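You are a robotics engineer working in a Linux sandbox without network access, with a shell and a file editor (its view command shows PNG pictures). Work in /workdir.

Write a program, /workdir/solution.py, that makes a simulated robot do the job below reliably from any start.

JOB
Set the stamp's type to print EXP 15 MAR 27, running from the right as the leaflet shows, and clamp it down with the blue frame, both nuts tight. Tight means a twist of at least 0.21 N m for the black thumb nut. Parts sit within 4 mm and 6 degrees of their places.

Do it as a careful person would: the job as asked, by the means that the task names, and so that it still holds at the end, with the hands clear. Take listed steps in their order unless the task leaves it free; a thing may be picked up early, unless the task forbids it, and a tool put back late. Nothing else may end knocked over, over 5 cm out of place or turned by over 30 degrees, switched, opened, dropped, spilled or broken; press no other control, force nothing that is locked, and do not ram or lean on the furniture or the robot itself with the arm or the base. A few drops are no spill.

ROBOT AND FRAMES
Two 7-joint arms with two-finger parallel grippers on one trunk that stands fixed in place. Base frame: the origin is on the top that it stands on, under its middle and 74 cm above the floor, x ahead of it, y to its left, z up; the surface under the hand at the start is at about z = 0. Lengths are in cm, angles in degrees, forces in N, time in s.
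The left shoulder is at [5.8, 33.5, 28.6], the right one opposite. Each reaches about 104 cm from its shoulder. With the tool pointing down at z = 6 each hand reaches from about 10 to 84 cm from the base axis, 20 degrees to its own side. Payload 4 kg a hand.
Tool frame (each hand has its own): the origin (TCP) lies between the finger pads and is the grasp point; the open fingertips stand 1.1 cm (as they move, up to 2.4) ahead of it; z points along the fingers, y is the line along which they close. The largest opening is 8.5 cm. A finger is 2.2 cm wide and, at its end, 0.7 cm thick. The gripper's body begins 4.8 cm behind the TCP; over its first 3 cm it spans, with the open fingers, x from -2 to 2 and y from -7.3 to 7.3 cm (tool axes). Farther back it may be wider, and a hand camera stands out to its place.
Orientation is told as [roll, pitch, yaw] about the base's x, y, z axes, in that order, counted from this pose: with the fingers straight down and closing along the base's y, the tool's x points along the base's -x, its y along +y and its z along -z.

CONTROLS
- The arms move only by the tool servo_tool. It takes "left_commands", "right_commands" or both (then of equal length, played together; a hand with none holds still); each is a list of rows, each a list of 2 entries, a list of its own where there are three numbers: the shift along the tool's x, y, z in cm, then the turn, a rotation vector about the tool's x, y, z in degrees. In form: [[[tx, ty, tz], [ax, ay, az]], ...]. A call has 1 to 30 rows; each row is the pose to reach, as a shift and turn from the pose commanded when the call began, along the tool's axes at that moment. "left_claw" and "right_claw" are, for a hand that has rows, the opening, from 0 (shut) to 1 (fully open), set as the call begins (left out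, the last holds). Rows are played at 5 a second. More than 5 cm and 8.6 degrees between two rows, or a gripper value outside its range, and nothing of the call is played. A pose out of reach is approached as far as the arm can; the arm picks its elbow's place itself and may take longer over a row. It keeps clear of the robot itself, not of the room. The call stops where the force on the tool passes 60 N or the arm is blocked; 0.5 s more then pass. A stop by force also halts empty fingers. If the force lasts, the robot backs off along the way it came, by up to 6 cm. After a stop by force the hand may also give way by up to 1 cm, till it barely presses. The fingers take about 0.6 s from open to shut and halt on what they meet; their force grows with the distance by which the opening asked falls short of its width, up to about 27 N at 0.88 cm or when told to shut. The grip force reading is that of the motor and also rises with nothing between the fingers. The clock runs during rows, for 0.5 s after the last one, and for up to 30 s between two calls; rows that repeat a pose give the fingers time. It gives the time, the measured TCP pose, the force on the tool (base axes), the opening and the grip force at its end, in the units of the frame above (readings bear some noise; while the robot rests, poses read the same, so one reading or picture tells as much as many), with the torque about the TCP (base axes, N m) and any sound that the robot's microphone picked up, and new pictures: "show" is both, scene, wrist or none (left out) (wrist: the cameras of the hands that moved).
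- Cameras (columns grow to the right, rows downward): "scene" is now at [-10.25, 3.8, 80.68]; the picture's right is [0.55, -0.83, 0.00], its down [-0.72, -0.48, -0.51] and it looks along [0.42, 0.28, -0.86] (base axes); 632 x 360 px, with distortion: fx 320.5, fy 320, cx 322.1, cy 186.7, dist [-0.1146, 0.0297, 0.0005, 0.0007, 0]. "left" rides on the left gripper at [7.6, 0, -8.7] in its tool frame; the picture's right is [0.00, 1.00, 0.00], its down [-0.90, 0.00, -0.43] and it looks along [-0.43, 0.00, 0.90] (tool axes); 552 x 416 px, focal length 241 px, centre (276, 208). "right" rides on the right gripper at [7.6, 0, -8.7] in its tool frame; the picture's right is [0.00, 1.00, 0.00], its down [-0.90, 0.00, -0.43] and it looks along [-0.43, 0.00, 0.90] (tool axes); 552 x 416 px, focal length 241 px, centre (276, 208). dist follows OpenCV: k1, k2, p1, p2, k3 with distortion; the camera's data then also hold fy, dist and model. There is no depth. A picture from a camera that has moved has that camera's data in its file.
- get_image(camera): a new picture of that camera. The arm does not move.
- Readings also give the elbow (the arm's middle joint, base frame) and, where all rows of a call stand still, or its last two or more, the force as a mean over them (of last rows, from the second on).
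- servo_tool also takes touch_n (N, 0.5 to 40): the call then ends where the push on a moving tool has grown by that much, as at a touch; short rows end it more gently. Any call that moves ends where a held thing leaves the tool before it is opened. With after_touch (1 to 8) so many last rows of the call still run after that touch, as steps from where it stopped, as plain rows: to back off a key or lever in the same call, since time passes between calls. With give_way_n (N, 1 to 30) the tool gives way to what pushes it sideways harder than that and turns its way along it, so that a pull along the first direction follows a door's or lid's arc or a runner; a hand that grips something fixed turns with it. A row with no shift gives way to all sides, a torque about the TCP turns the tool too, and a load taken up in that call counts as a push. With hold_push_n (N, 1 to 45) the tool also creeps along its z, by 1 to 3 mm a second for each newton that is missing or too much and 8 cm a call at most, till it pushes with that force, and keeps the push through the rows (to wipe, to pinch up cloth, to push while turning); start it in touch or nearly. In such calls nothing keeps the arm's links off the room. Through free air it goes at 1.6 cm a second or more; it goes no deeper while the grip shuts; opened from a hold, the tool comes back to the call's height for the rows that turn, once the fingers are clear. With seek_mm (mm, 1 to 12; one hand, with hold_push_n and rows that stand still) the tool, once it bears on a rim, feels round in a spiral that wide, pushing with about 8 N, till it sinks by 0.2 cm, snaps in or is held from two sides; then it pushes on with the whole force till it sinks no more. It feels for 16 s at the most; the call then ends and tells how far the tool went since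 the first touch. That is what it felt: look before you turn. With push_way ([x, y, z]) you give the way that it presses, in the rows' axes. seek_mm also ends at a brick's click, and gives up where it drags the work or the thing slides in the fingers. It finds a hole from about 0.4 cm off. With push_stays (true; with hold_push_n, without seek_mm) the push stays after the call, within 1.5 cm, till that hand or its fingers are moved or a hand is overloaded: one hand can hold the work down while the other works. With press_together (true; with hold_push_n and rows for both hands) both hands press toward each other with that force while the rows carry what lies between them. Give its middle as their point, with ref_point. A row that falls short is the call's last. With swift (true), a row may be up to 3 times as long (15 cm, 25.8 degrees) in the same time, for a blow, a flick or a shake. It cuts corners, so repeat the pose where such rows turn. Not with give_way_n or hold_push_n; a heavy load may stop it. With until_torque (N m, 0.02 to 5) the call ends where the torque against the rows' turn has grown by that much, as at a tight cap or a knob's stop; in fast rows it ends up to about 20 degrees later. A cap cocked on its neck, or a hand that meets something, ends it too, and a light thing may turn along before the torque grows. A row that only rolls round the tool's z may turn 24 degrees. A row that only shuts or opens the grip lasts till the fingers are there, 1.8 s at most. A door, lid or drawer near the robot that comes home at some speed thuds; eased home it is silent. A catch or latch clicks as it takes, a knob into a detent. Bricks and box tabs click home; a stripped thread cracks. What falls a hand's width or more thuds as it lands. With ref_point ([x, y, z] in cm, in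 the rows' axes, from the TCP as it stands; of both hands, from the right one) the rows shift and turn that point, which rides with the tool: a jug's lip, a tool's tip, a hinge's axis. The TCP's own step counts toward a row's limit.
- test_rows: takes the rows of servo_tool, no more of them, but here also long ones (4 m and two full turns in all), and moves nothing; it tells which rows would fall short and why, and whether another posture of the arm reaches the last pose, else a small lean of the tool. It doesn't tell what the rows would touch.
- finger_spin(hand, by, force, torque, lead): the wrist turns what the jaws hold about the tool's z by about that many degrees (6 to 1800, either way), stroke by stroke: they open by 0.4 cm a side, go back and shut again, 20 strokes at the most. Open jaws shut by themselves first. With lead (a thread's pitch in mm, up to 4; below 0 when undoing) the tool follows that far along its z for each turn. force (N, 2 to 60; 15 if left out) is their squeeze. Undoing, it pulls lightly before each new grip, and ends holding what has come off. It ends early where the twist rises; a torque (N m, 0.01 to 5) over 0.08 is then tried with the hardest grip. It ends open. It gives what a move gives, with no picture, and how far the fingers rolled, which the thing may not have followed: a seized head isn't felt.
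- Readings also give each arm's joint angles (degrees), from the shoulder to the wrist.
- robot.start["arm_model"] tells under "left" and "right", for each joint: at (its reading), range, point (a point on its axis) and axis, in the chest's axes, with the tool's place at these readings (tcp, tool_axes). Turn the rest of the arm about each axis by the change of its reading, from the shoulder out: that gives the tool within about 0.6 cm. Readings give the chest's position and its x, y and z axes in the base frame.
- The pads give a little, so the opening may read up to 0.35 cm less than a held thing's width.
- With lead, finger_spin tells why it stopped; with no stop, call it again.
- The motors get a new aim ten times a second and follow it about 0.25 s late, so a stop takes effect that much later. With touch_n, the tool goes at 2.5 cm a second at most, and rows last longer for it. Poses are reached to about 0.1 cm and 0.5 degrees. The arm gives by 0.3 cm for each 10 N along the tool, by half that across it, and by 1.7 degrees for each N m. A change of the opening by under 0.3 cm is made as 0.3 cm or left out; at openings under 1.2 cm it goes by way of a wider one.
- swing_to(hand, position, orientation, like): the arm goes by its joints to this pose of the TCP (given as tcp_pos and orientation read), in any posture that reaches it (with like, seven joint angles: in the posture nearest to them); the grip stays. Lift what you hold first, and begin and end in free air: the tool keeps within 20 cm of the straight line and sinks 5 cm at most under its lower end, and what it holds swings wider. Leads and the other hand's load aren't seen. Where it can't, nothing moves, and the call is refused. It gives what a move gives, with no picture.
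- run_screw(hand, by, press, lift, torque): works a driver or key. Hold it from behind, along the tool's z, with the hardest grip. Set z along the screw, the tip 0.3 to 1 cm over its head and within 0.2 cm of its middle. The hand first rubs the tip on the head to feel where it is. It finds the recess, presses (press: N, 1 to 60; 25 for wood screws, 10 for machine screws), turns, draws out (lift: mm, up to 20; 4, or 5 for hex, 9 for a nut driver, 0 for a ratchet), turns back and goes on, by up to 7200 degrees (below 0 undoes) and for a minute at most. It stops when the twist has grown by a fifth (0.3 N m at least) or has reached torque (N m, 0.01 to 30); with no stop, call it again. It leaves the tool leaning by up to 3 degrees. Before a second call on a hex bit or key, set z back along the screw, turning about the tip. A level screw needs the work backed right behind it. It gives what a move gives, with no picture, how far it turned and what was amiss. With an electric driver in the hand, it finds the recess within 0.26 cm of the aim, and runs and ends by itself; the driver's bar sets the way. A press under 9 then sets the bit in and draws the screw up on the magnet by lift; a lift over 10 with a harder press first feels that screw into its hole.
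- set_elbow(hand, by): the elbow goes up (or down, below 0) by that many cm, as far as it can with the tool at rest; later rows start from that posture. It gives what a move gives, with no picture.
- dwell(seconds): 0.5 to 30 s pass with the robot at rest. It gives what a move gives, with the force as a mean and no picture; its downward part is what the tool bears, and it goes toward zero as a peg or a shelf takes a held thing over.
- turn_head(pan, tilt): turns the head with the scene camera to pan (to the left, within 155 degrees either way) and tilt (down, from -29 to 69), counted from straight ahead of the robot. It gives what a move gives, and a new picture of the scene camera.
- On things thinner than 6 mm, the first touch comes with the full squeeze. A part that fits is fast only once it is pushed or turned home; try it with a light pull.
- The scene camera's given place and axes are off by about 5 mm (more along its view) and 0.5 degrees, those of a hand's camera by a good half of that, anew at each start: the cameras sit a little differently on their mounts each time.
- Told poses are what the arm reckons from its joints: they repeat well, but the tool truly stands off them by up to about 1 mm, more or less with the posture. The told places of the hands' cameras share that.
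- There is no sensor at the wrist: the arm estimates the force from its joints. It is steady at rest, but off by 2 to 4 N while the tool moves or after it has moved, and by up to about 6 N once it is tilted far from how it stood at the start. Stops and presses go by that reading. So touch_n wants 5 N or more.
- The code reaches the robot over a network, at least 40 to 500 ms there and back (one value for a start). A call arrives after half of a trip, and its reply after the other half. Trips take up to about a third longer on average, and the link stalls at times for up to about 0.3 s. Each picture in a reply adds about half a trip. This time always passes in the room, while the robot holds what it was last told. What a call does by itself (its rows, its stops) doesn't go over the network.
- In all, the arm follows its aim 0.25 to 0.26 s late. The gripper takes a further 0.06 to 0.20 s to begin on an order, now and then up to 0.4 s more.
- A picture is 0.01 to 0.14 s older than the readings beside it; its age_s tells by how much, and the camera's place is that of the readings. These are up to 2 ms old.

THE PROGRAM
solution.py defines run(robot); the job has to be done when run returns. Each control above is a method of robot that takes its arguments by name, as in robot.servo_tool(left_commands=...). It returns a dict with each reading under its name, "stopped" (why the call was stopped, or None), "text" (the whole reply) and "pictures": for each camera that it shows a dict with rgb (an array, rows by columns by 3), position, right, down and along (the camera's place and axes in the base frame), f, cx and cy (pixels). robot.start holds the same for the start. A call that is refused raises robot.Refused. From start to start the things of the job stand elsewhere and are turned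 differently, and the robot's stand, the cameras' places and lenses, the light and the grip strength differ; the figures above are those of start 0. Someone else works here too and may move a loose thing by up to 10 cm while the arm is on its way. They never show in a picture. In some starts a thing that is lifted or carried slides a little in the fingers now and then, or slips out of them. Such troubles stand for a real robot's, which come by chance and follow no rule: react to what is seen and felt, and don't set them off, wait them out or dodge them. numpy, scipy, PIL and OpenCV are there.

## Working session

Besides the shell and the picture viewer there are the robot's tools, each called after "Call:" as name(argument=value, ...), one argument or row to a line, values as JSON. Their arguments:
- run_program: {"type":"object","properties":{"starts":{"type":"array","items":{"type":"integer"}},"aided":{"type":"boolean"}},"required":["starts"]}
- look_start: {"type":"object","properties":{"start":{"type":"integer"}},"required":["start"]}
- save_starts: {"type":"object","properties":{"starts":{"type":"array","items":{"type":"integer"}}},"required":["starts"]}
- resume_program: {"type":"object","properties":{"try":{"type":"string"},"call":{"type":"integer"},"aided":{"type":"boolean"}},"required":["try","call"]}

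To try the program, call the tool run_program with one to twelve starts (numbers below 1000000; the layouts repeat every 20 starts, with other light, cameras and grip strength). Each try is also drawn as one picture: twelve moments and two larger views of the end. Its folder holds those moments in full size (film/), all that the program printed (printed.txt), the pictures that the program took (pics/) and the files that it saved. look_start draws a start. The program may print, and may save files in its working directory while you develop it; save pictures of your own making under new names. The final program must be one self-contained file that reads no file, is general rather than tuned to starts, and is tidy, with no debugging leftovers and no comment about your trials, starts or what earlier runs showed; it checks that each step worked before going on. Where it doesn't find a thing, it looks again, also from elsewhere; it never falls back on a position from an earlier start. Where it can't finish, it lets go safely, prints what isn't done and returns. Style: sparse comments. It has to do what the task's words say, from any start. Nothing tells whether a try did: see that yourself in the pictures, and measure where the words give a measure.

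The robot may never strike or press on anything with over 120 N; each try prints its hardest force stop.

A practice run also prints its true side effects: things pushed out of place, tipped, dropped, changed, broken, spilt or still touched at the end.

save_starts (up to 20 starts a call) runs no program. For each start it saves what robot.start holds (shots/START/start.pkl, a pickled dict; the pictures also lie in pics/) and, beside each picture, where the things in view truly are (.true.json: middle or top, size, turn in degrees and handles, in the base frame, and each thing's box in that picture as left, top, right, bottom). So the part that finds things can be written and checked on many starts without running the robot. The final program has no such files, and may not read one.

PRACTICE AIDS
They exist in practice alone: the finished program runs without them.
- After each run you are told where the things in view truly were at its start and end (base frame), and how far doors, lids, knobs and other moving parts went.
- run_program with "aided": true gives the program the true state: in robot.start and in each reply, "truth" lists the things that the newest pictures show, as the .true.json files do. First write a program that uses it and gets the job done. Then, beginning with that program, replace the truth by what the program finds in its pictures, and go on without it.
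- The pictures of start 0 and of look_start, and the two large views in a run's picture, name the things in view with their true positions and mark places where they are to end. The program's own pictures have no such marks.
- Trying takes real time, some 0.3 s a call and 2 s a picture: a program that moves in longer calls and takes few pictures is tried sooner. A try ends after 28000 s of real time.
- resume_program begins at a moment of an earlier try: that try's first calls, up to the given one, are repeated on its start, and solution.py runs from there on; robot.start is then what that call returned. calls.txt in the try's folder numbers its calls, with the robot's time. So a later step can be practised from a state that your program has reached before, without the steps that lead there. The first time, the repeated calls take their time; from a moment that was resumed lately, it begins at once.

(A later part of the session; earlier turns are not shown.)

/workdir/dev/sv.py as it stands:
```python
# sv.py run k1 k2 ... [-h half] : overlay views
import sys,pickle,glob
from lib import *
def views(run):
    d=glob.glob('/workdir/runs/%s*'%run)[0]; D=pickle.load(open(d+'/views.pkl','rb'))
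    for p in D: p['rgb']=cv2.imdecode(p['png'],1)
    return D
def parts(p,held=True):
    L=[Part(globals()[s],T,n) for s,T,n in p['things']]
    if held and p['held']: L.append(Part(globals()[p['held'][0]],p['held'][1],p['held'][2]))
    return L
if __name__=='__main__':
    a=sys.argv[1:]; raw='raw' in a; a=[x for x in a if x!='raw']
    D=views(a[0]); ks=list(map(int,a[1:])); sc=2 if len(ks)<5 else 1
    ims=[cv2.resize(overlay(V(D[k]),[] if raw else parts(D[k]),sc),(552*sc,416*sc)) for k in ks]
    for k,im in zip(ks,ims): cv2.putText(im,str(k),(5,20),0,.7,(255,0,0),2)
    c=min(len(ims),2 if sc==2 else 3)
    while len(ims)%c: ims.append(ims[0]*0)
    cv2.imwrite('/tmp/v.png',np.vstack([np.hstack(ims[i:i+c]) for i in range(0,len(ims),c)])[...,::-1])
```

```bash
cd /workdir/dev; awk '/^#277 /{f=1} f' ../runs/024_start83/log.txt | grep -v -E "\* tray|T (one|two|five|seven|march|expiry|blank) " | grep -E "^\s+(\*|T)|LOOK|passed|blocked|^#(3[0-9][0-9]) " | sed -e 's/ J\[.*E\[[^]]*\]//' -e 's/servo //' | awk '/blob|LOOK/ && ++k>14 {next} 1' | head -70 | cut -c1-170
```

```text
#277 456s l [27.33, 22.88, 15.69] [0.1, -10.0, 149.7] F[0.1, 0.3, 1.4] o8.47  LOOK54  
  * blob [31.62 11.42 1.80] 25.67 (None [31.57 5.60 0.25] 92.28 0.00) 1.12
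#280 460s l [31.22, 11.67, 16.39] [-0.1, -9.9, 157.2] F[1.8, 0.9, 1.5] o8.47  LOOK55  
#283 463s l [32.55, 4.59, 15.77] [-0.1, -9.9, 157.2] F[1.3, 1.8, -1.2] o8.47  LOOK56  
#286 466s l [37.17, 15.68, 15.76] [-0.1, -9.9, 157.2] F[1.5, -0.1, 0.7] o8.47  LOOK57  
  * inspect 3 (None [32.87 5.20 0.25] 104.03 0.00) 0.32
#289 471s l [27.27, 38.42, 15.65] [0.0, -9.9, 179.8] F[2.2, -0.1, 1.2] o8.47  LOOK58  
#293 479s l [16.11, -25.51, 15.66] [-0.2, -9.8, 179.9] F[1.2, 2.2, 0.0] o8.47  LOOK59  
#296 485s l [17.01, -8.63, 15.66] [-0.3, -10.1, 90.0] F[1.0, -0.7, 2.1] o8.47  LOOK60  
#299 489s l [16.65, 7.25, 15.64] [-0.1, -10.0, 119.9] F[-1.0, 1.2, 1.1] o8.47  LOOK61  
  * blob [30.79 8.93 1.80] 36.62 (None [31.57 5.59 0.25] 92.14 0.00) 1.12
#301 492s l [30.42, 9.16, 16.45] [0.0, -10.0, 156.8] F[-0.1, 0.1, -0.7] o8.47 _claw=1.0   
#302 493s l [30.41, 9.14, 16.48] [0.0, -10.0, 156.7] F[-0.1, 0.2, -0.8] o8.47  LOOK62  
#304 495s l [31.66, 2.08, 15.75] [0.0, -10.0, 156.7] F[1.1, 1.2, 1.2] o8.47    
#305 496s l [31.66, 2.12, 15.77] [0.0, -9.9, 156.7] F[1.1, 1.2, 1.2] o8.47  LOOK63  
#307 498s l [36.36, 13.18, 15.73] [0.1, -9.9, 156.7] F[0.8, 0.3, 1.9] o8.47    
#308 498s l [36.35, 13.15, 15.71] [0.0, -10.0, 156.7] F[0.6, 0.3, 2.0] o8.47  LOOK64  
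  * inspect 3 (None [31.57 5.68 0.25] 92.04 0.00) 1.10
  * plan frame left lean 0.00 0.00 width 4.00 5.40 cost 10.00
#310 504s l [31.59, 5.73, 8.69] [0.1, -0.2, 91.7] F[0.3, 0.5, 1.2] o5.39 _claw=0.64   
#312 506s l [31.6, 5.74, 8.71] [0.1, -0.1, 91.8] F[0.4, 0.6, 1.1] o5.39  LOOK65  
  * confirm frame frame [31.52 5.66 0.25] [-0.04 -0.01 0.00] 0.03 1.07
#313 507s l [31.53, 5.74, 5.31] [0.1, -0.2, 91.8] F[0.8, -0.4, 1.4] o5.39    
#314 509s l [31.53, 5.63, 5.22] [0.1, -0.2, 91.8] F[1.6, -0.3, 0.8] o5.39    
#315 510s l [31.55, 5.64, 3.15] [0.1, -0.2, 91.8] F[-0.3, -0.7, -0.4] o5.39 uch_n=8   
#316 512s l [31.6, 5.65, 2.79] [0.2, -0.2, 91.8] F[0.0, 0.6, 3.2] o5.39 uch_n=8   
#317 513s l [31.67, 5.6, 2.85] [-0.1, -0.1, 92.0] F[0.2, 0.9, 5.7] o0.00 _claw=0.0   
  T clamp frame [31.0, 5.6, 0.2] -88.0 0
  * gripped 0.00 4.00 0.01 -0.11
#318 516s l [31.65, 5.61, 2.87] [0.0, -0.1, 92.0] F[0.5, 1.4, 1.3] o5.42 _claw=0.64   
  T clamp frame [31.4, 5.7, 0.3] -90.0 0
  * mishap
#319 518s l [31.56, 5.67, 9.24] [0.0, -0.1, 92.0] F[0.5, 0.2, 0.3] o5.42    
#321 521s l [24.35, 6.85, 15.05] [-0.2, -10.0, 119.9] F[0.2, 1.0, 0.2] o8.50 _claw=1.0   
  * holder [24.97 5.77 0.02] -90.05 0.91
  * line (0.83 0.92 0.88 0.82 0.87 0.89)
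#324 524s l [31.16, 6.37, 15.68] [-0.1, -10.0, 119.9] F[1.5, 1.1, 1.6] o8.50 _claw=1.0   
#327 529s l [21.96, -16.88, 15.63] [-0.1, -9.9, 117.4] F[1.6, -1.4, 1.9] o8.50 _claw=1.0   
#330 532s l [27.0, -16.22, 15.62] [0.0, -9.9, 117.5] F[-0.3, -0.1, -0.4] o8.50 _claw=1.0   
#333 535s l [17.31, -17.38, 15.62] [-0.2, -10.0, 97.3] F[0.1, 0.9, 1.8] o8.50 _claw=1.0   
#335 537s l [17.32, -17.35, 19.93] [-0.2, -9.9, 97.3] F[1.1, -0.2, 1.1] o8.50    
#336 541s swing l [37.43, 27.49, 61.63] [0.2, 30.1, 170.0] F[-0.1, 1.4, 2.1] o8.50    
#337 turn_head {'pan': 0, 'tilt': 66}
#338 545s swing l [30.16, 6.3, 19.94] [-0.2, -10.2, 120.0] F[-0.3, 0.5, 0.9] o8.50    
#340 547s l [30.24, 6.16, 15.23] [0.2, -9.9, 120.0] F[1.2, 0.9, 1.4] o8.50 _claw=1.0   
#343 552s l [27.59, -24.93, 15.85] [0.2, -9.9, 120.0] F[1.9, 0.0, 1.1] o8.50 _claw=1.0   
#346 555s l [27.64, -8.92, 15.82] [0.2, -9.8, 120.0] F[0.9, 1.1, 1.9] o8.50 _claw=1.0   
#349 559s l [27.61, 7.1, 15.72] [0.2, -9.8, 120.0] F[-0.8, -0.4, 2.5] o8.50 _claw=1.0   
#352 563s l [27.22, 22.8, 15.65] [0.4, -10.1, 150.1] F[1.1, -0.2, 0.6] o8.50 _claw=1.0   
#355 567s l [31.23, 11.24, 16.38] [0.4, -9.9, 154.3] F[1.5, 0.0, 0.4] o8.50 _claw=1.0   
#358 570s l [32.19, 4.12, 15.74] [0.3, -9.9, 154.3] F[0.7, -0.2, 0.9] o8.50    
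#361 573s l [37.38, 15.03, 15.72] [0.5, -9.8, 154.4] F[0.5, -1.6, 0.4] o8.50    
  * inspect 3 (None [31.34 5.69 0.17] 89.50 0.69) 1.02
  * plan frame left lean 0.69 0.00 width 4.00 5.40 cost 10.00
#364 580s l [31.19, 5.63, 8.79] [-0.8, 0.2, 89.4] F[1.5, 0.2, 0.3] o5.42 _claw=0.64   
  * confirm frame frame [31.32 5.72 0.17] [-0.02 0.02 0.00] 0.08 1.10
#367 583s l [31.26, 5.6, 5.25] [-0.8, 0.2, 89.5] F[1.2, 0.0, 0.5] o5.42    
#368 584s l [31.26, 5.7, 5.26] [-0.8, 0.3, 89.5] F[0.3, -0.3, 0.4] o5.42    
#369 586s l [31.33, 5.72, 3.09] [-0.7, 0.3, 89.5] F[0.7, 0.4, -0.6] o5.42 uch_n=8   
#370 587s l [31.34, 5.65, 2.87] [-0.6, 0.3, 89.5] F[1.8, 0.9, 5.1] o5.49 uch_n=8   
#371 589s l [31.4, 5.68, 2.95] [0.0, 0.3, 89.5] F[0.8, 0.2, 2.8] o1.29 _claw=0.0  stopped in row 1 (left hand): the force on the tool passed its limit at 60 N (the readin
  T clamp frame [31.5, 5.7, 0.2] -91.0 0
  * gripped 1.29 4.00 0.07 -0.27
#372 590s l [31.35, 5.69, 2.9] [0.1, 0.3, 89.5] F[1.1, -0.4, 1.7] o5.39 _claw=0.64   ['stops so far: 1, the hardest at 60 N']
  T clamp frame [31.4, 5.7, 0.3] -91.0 0
  * mishap
#373 592s l [31.38, 5.7, 9.2] [0.0, 0.3, 89.5] F[2.4, -1.9, 1.7] o5.39    ['stops so far: 1, the hardest at 60 N']
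#375 596s l [24.31, 6.78, 15.01] [0.0, -10.1, 120.0] F[0.7, 0.6, 0.3] o8.47 _claw=1.0   ['stops so far: 1, the hardest at 60 N']
  * holder [24.94 5.76 0.01] -90.07 0.91
  * line (0.83 0.92 0.87 0.82 0.85 0.86)
```

```bash
cd /workdir/dev; python sv.py 024_start83 45 50 53 54 raw; python - <<'E'
import cv2
im=cv2.imread('/tmp/v.png'); cv2.imwrite('/tmp/v.png',cv2.resize(im,None,fx=.5,fy=.5,interpolation=cv2.INTER_AREA))
E
```

```text
(no output)
```

View /tmp/v.png

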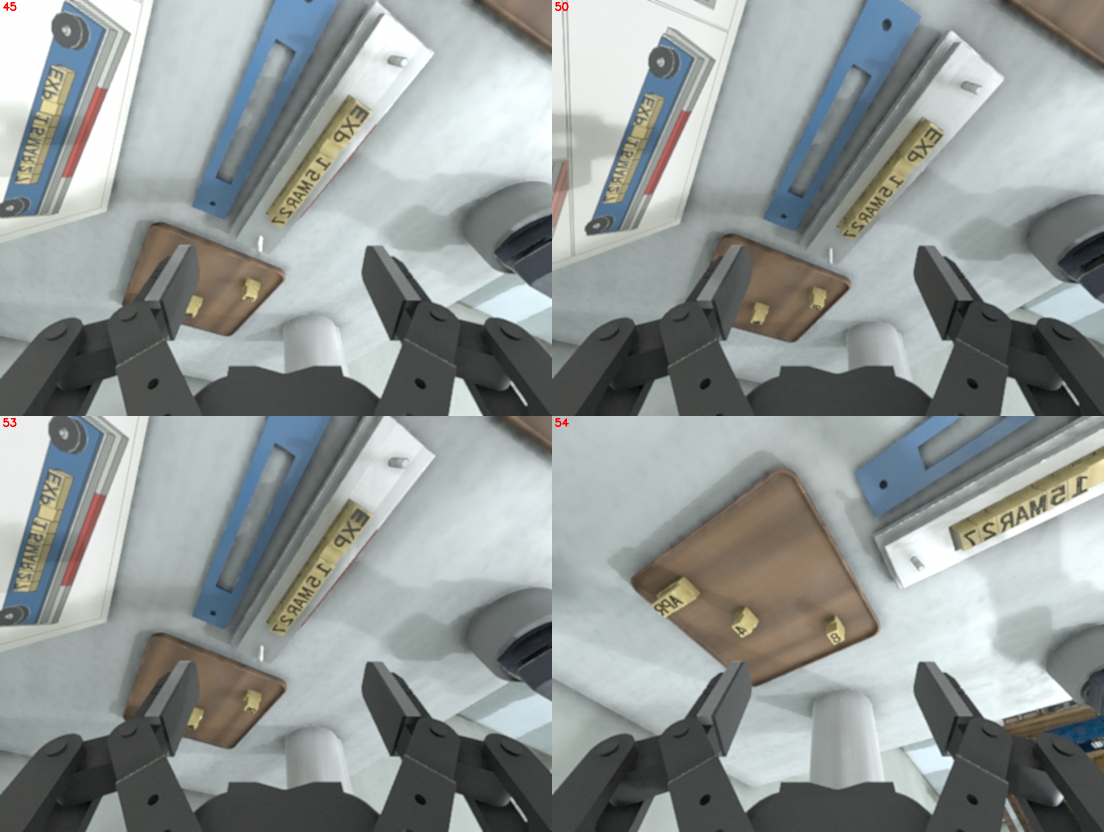

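```bash
cd /workdir/dev; cat > fm.sh <<'E'
#!/bin/bash
# events from FAULT on, with the calls between a confirm and its outcome
awk -v k=${3:-1} '/FAULT/{n++} n>=k' /workdir/runs/$1/log.txt | awk '/\* confirm frame/{c=1} /mishap|gripped|lowered/{c=0} c||/^  [*T]/' | grep -v -E "\* (tray|line|holder|blob)|T (one|two|five|seven|march|expiry|blank) " | sed -e 's/ J\[.*E\[[^]]*\]//' -e 's/servo //' | head -$2 | cut -c1-165
E
chmod +x fm.sh; ./fm.sh 024_start84 62; echo; ./fm.sh 024_start98 34; echo;  ./fm.sh 024_start95 14 2
```

```text
  * FAULT ('frame', 'drop', 0.45, (0, 0), (0, 0, 0))
  T clamp frame [24.8, -18.7, 7.1] -1.0 0
  T clamp frame [24.9, -18.2, 0.9] -5.0 18
  * SLIP frame [24.70 -18.66 7.05]
  * mishap
  * inspect 3 (None [24.90 -18.25 0.88] -4.55 157.24) 1.09
  * plan frame right lean 22.76 0.00 width 4.00 6.80 cost 10.65
  * confirm frame frame [24.91 -18.20 0.88] [0.00 0.05 0.00] 0.03 1.16
#210 312s r [30.02, -16.55, 5.68] [22.9, 0.1, 175.3] F[1.0, 2.2, 0.4] o6.84    
#211 314s r [30.08, -17.05, 4.56] [22.9, 0.1, 175.3] F[-0.3, 0.3, 1.0] o6.84 uch_n=8  stopped in row 5 (right hand): the force on the tool changed by as much as was 
  * mishap
  * inspect 3 (None [24.90 -18.26 0.86] -4.66 157.97) 1.10
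  * plan frame right lean 23.14 7.50 width 4.00 6.80 cost 10.74
  * confirm frame frame [24.91 -18.18 0.86] [0.01 0.08 0.00] 0.01 1.15
#232 339s r [30.26, -16.68, 5.69] [22.2, -6.5, 172.7] F[0.0, -0.1, 1.4] o6.84    
#233 340s r [30.39, -16.67, 5.72] [22.1, -6.5, 172.7] F[-1.0, 0.7, 1.7] o6.84    
#234 342s r [30.37, -17.12, 4.52] [21.8, -6.5, 172.8] F[0.2, 1.1, 2.9] o6.84 uch_n=8  stopped in row 5 (right hand): the force on the tool changed by as much as was 
  * mishap
  * inspect 3 (None [24.89 -18.27 0.82] -4.68 158.16) 1.10
  * drag [24.95 -17.61 3.11] [0.08 1.00 0.00] 1
  T clamp frame [25.0, -17.6, 0.2] -5.0 0
  T clamp frame [25.0, -17.6, 0.3] -4.0 0
  * inspect 3 (None [24.96 -17.61 0.25] -4.74 0.00) 1.11
  * plan frame left lean 0.00 0.00 width 4.00 6.80 cost 8.00
  * confirm frame frame [24.96 -17.65 0.25] [0.00 -0.04 0.00] 0.09 1.14
#276 396s l [29.97, -17.87, 4.82] [-0.1, -0.3, 175.5] F[0.3, -0.1, 0.0] o6.80    
#277 397s l [29.98, -18.06, 5.04] [-0.1, -0.3, 175.5] F[1.5, 0.6, -0.6] o6.80    
#278 399s l [29.96, -18.03, 2.94] [-0.2, -0.3, 175.5] F[0.7, 0.1, 1.2] o6.80 uch_n=8   
#279 400s l [29.94, -18.04, 2.47] [-0.1, -0.3, 175.5] F[0.6, 0.9, 1.6] o6.80 uch_n=8   
#280 402s l [29.98, -18.36, 3.03] [0.1, 0.0, 176.8] F[-0.5, -1.9, 7.8] o0.40 _claw=0.0   
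  T clamp frame [25.1, -16.1, 0.3] 0.0 0
  T nut0 [23.4, -29.8, 1.3] 179.0 0
  T nut0 [32.4, -29.9, 1.3] 180.0 0
  T clamp tray [28.0, -25.7, 0.9] -91.0 0
  * gripped 0.40 4.00 -0.01 0.01
  T clamp frame [25.1, -16.0, 0.3] 0.0 0
  T nut0 [23.3, -29.9, 1.3] 179.0 0
  T nut0 [32.3, -30.1, 1.3] 179.0 0
  T clamp tray [27.9, -25.8, 0.9] -91.0 0
  * mishap
  T nut0 [23.3, -29.9, 1.3] 179.0 0
  T nut0 [32.3, -30.1, 1.3] 179.0 0
  T nut0 [23.3, -29.9, 1.3] 179.0 0
  T nut0 [32.3, -30.1, 1.3] 179.0 0
  T nut0 [23.3, -29.9, 1.3] 179.0 0
  T nut0 [32.3, -30.1, 1.3] 179.0 0
  T nut0 [23.3, -29.9, 1.3] 179.0 0
  T nut0 [32.3, -30.1, 1.3] 179.0 0
  T nut0 [23.3, -29.9, 1.3] 179.0 0
  T nut0 [32.3, -30.1, 1.3] 179.0 0
  T nut0 [23.3, -29.9, 1.3] 179.0 0
  T nut0 [32.3, -30.1, 1.3] 179.0 0
  T nut0 [23.3, -29.9, 1.3] 179.0 0
  T nut0 [32.3, -30.1, 1.3] 179.0 0
  T nut0 [23.3, -29.9, 1.3] 179.0 0
  T nut0 [32.3, -30.1, 1.3] 179.0 0
  T nut0 [23.3, -29.9, 1.3] 179.0 0
  T nut0 [32.3, -30.1, 1.3] 179.0 0
  T nut0 [23.3, -29.9, 1.3] 179.0 0
  T nut0 [32.3, -30.1, 1.3] 179.0 0
  T nut0 [23.3, -29.9, 1.3] 179.0 0
  T nut0 [32.3, -30.1, 1.3] 179.0 0

  * FAULT ('frame', 'drop', 0.8, (0, 0), (0, 0, 0))
  T clamp frame [23.5, -14.0, 7.0] -2.0 0
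  T clamp frame [23.6, -16.0, 0.9] -4.0 21
  * SLIP frame [23.38 -13.98 7.06]
  * mishap
  * inspect 3 (None [23.60 -15.98 0.96] 175.86 158.01) 1.13
  * plan frame left lean 23.10 7.50 width 4.00 6.80 cost 10.74
  * confirm frame frame [23.62 -16.03 0.96] [0.02 -0.05 0.00] 0.25 1.17
#190 335s l [18.71, -17.72, 5.87] [-22.3, -6.9, 179.0] F[1.6, -1.0, 0.8] o6.81    
#191 336s l [18.81, -17.58, 5.78] [-22.3, -6.9, 178.9] F[0.8, -0.9, 0.5] o6.81    
#192 338s l [18.82, -16.7, 3.65] [-22.4, -6.9, 179.0] F[1.1, -0.2, -0.4] o6.81 uch_n=8   
#193 339s l [18.84, -16.54, 3.22] [-22.3, -6.9, 179.0] F[0.9, -0.1, -1.0] o6.81 uch_n=8   
#194 341s l [18.86, -16.56, 3.2] [-22.1, -6.7, 178.7] F[0.2, 0.0, -0.1] o0.00 _claw=0.0   
  T clamp frame [23.6, -15.7, 1.0] -4.0 23
  * gripped 0.00 4.00 -0.04 -0.02
  T clamp frame [23.6, -15.3, 1.1] -4.0 25
  * mishap
  * inspect 3 (None [23.60 -15.29 1.06] 175.64 154.68) 1.14
  * plan frame left lean 26.26 7.50 width 4.00 6.80 cost 12.43
  * confirm frame frame [23.63 -15.33 1.06] [0.03 -0.04 0.00] 0.07 1.21
#216 373s l [23.27, -17.49, 5.89] [25.7, 6.7, -1.1] F[1.8, -0.5, 0.2] o6.81    
#217 374s l [23.32, -17.68, 5.92] [25.7, 6.7, -1.2] F[2.5, 0.7, 0.3] o6.81    
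#218 376s l [23.23, -17.59, 5.91] [25.6, 6.7, -1.1] F[2.8, 0.5, -0.7] o6.81    
#219 377s l [23.3, -16.53, 3.73] [25.7, 6.7, -1.2] F[0.5, 1.2, 0.2] o6.81 uch_n=8   
#220 378s l [23.3, -16.68, 3.87] [25.7, 6.7, -1.1] F[1.2, 1.1, 0.2] o6.81    
#221 380s l [23.39, -16.4, 3.36] [25.7, 6.7, -1.1] F[1.6, 0.2, 1.2] o6.81 uch_n=8   
#222 381s l [23.33, -16.45, 3.34] [25.7, 6.5, -1.0] F[0.9, 0.7, -0.8] o0.00 _claw=0.0   
  * gripped 0.00 4.00 -0.02 -0.07
  T clamp frame [23.6, -16.9, 0.2] -3.0 0
  * mishap
  T clamp frame [23.6, -16.9, 0.3] -3.0 0
  * inspect 3 (None [23.56 -16.84 0.25] -3.26 0.00) 1.15
  * drag [23.53 -17.34 2.89] [-0.06 -1.00 -0.00] 0
  * inspect 3 (None [23.57 -16.84 0.25] -3.27 0.00) 1.14

  * FAULT ('frame', 'drop', 0.7, (0, 0), (0, 0, 0))
  T clamp frame [22.1, -6.8, 7.0] 6.0 0
  T clamp frame [21.8, -8.6, 0.9] 6.0 5
  T nut0 [18.9, -23.0, 1.3] -178.0 0
  T nut1 [27.9, -22.7, 1.3] -178.0 0
  T clamp tray [23.2, -18.7, 0.9] -88.0 0
  * SLIP frame [22.13 -6.82 6.97]
  * mishap
  * inspect 3 (None [21.89 -8.56 0.79] 5.54 8.77) 1.04
  * drag [21.94 -9.03 3.57] [0.10 -1.00 -0.00] 0
  * inspect 3 (None [21.87 -8.55 0.81] 5.65 8.93) 1.05
  * drag [21.92 -9.02 3.59] [0.10 -1.00 -0.00] 0
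  * inspect 3 (None [21.86 -8.60 0.74] 5.58 9.33) 1.01
  * drag [21.91 -9.06 3.53] [0.10 -1.00 -0.00] 0
```

```bash
cd /workdir/dev; ./fm.sh 024_start81 400 3 | grep -v -E "T (nut|clamp tray)" | awk '/STEP/{exit} 1' | awk '/T clamp/{if(p~/T clamp/){b=$0;p=$0;next}} {if(b)print b; b=""; print; p=$0}' | head -64; echo;  ./fm.sh 024_start88 16 3
```

```text
  * FAULT ('frame', 'drop', 1.0, (0.6, 0.3), (0, 0, 0))
  T clamp frame [24.8, -3.6, 6.7] -90.0 0
  T clamp frame [24.2, -3.6, 4.4] -90.0 54
  * SLIP frame [24.76 -3.74 6.65]
  * mishap
  * inspect 3 (None [24.08 -3.70 4.27] 89.97 125.48) 1.07
  * drag [23.00 -3.69 6.08] [-1.00 0.00 0.00] 4
  T clamp frame [24.2, -3.6, 4.4] -90.0 55
  T clamp frame [23.0, -3.6, 4.6] -90.0 90
  * inspect 3 (None [21.19 -5.05 1.65] 89.91 0.00) 0.45
  * inspect 3 (None [21.07 -4.07 1.65] 90.05 0.00) 0.50
  * inspect 3 (None [22.91 -3.73 4.62] 89.96 89.86) 0.89
  * drag [21.76 -3.73 7.91] [-1.00 0.00 0.00] 4
  T clamp frame [19.3, -3.9, 1.0] -95.0 166
  * inspect 3 (None [19.28 -3.94 1.00] -94.59 14.62) 0.94
  * plan frame left lean 19.43 12.00 width 4.00 5.40 cost 16.20
  * confirm frame frame [19.26 -3.76 1.00] [-0.02 0.18 0.00] 0.03 1.22
#507 711s l [18.05, -4.18, 5.8] [-14.9, -12.4, 88.6] F[-3.1, 0.9, 0.5] o5.40    
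#508 712s l [17.94, -4.18, 5.79] [-14.9, -12.4, 88.5] F[-2.3, 1.5, 0.1] o5.40    
#509 714s l [18.46, -4.25, 3.75] [-14.9, -12.4, 88.6] F[-3.6, 2.0, 0.4] o5.40 uch_n=8   
#510 714s l [18.61, -4.25, 3.26] [-14.9, -12.4, 88.6] F[-3.3, 1.1, 1.1] o5.40 uch_n=8   
#511 716s l [18.59, -4.24, 3.24] [-14.9, -12.4, 88.6] F[-3.3, 1.3, 1.4] o4.01 _claw=0.0   
  * gripped 4.01 4.00 0.03 -0.07
  T clamp frame [19.3, -3.9, 7.0] -95.0 166
  T clamp frame [19.0, -4.5, 6.4] -90.0 179
  * frame in hand [0.01 0.00 -0.07] [-0.77 0.74 -0.05] 0.68
  T clamp frame [24.9, -4.4, 6.4] -90.0 180
  T clamp frame [25.0, -4.4, 5.0] -90.0 180
  * lowered frame [0.01 0.04 1.63] [-1.50 2.30 1.60]
  T clamp frame [25.0, -4.4, 5.7] -90.0 180
  T clamp frame [24.9, -4.4, 5.0] -90.0 180
  * lowered frame [-0.04 -0.01 1.62] [-2.50 2.50 1.40]
  T clamp frame [24.9, -4.4, 5.7] -90.0 180
  T clamp frame [24.9, -4.5, 5.0] -90.0 180
  * lowered frame [0.03 -0.06 1.62] [-0.20 1.80 0.30]
  T clamp frame [24.9, -4.6, 5.7] -90.0 180
  T clamp frame [25.0, -4.3, 5.0] -90.0 180
  * lowered frame [-0.04 -0.05 1.58] [-1.90 2.50 0.10]
  T clamp frame [25.0, -4.4, 5.7] -90.0 180
  T clamp frame [25.1, -4.6, 5.0] -90.0 180
  * lowered frame [0.07 0.01 1.61] [-1.00 2.60 1.00]
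  T clamp frame [25.1, -4.6, 5.8] -90.0 180
  T clamp frame [25.1, -4.4, 5.0] -90.0 180
  * lowered frame [0.06 -0.04 1.62] [-1.90 1.50 1.40]
  T clamp frame [25.1, -4.5, 5.7] -90.0 180
  T clamp frame [25.2, -4.3, 5.0] -90.0 180
  * lowered frame [-0.02 0.02 1.59] [-1.10 1.30 0.70]
  T clamp frame [25.1, -4.4, 5.7] -90.0 180
  T clamp frame [24.8, -4.4, 5.0] -90.0 180
  * lowered frame [0.06 -0.04 1.62] [-1.40 2.60 1.00]
  T clamp frame [24.8, -4.5, 5.7] -90.0 180
  T clamp frame [25.0, -4.5, 5.0] -90.0 180
  * lowered frame [-0.02 0.01 1.60] [-1.10 1.80 0.90]
  T clamp frame [25.0, -4.6, 5.7] -90.0 180
  T clamp frame [24.9, -4.3, 3.4] -90.0 178
  * lowered frame [0.01 0.00 0.01] [-0.50 0.90 -0.10]
  T clamp frame [24.9, -4.3, 2.9] -90.0 180
  * frame seat [0.93 0.87 0.80 0.88 0.82 0.74 0.82 0.75 0.66]

  * FAULT ('frame', 'drop', 0.85, (0, 0), (0, 0, 0))
  T clamp frame [25.3, -7.7, 7.1] -76.0 0
  T clamp frame [29.7, -7.3, 1.0] -89.0 21
  * SLIP frame [25.34 -7.54 7.01]
  * mishap
  * inspect 3 (None [29.70 -7.19 0.94] -89.54 158.55) 1.14
  * plan frame left lean 21.45 0.00 width 4.00 6.80 cost 8.58
  * confirm frame frame [29.75 -7.16 0.94] [0.05 0.03 0.00] 0.17 1.19
#507 734s l [31.58, -12.13, 5.57] [21.5, -0.8, 90.7] F[1.0, -0.6, 1.9] o6.85    
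#508 735s l [30.72, -12.16, 3.47] [21.5, -0.8, 90.7] F[-0.3, 0.2, 1.8] o6.85 uch_n=8   
#509 736s l [30.51, -12.17, 3.0] [21.4, -0.8, 90.7] F[0.1, 0.1, 2.4] o6.85 uch_n=8   
#510 738s l [30.55, -12.14, 2.97] [21.1, -0.3, 90.5] F[-0.7, 0.0, 0.3] o0.00 _claw=0.0   
  T clamp frame [29.8, -7.3, 1.0] -90.0 21
  * gripped 0.00 4.00 -0.00 0.00
  T clamp frame [30.8, -7.2, 0.3] -94.0 0
  * mishap
```

```bash
cd /workdir/dev; awk '/FAULT/{n++} n>=1' ../runs/024_start90/log.txt | grep -E "^  [*T]|LOOK" | grep -v -E "tray|confirm (APR|7|4|2|8) " | sed -e 's/ \[[^]]*\] F\[.*\] *LOOK/ LOOK/' | head -24 | cut -c1-150
```

```text
  * FAULT ('MAR', 'drop', 1.0, (4, 0), (0, 0, 0))
  T march type [25.1, -5.7, 7.4] -90.0 0
  T five type [25.0, -4.3, 2.8] -90.0 0
  T march type [25.1, -5.7, 5.5] -90.0 0
  * SLIP MAR [25.03 -5.76 7.29]
  * mishap
#115 209s servo r [24.39, -5.34, 15.01] LOOK20  
  * holder [24.98 -4.24 0.01] -90.01 0.87
  * line (0.41 0.50 0.57)
  * snatch [24.98 -7.49 1.40]
#118 212s servo r [24.67, -6.49, 15.6] LOOK21  
#121 217s servo r [27.22, 21.71, 15.67] LOOK22  
#124 220s servo r [22.23, 21.71, 15.66] LOOK23  
#127 224s servo r [32.23, 21.76, 15.64] LOOK24  
#134 238s servo r [26.53, -4.6, 15.2] LOOK26  
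  * blob [23.29 -7.06 3.40] 3.39 (None [24.07 -6.74 3.65] -173.31 102.09) 0.85
#137 242s servo r [22.11, -9.09, 13.29] LOOK27  
#140 245s servo r [29.3, -8.68, 12.57] LOOK28  
#143 249s servo r [18.9, -2.72, 12.64] LOOK29  
  * inspect 3 (None [24.87 -5.09 5.68] -8.19 162.32) 0.61
#146 255s servo r [27.17, -34.46, 15.66] LOOK30  
#149 259s servo r [27.25, -18.85, 15.66] LOOK31  
  * blob [22.07 -3.46 1.80] 9.20 (4 [22.80 -3.45 1.30] -103.71 0.00) 0.77
#152 263s servo r [20.87, -5.49, 11.7] LOOK32  
```

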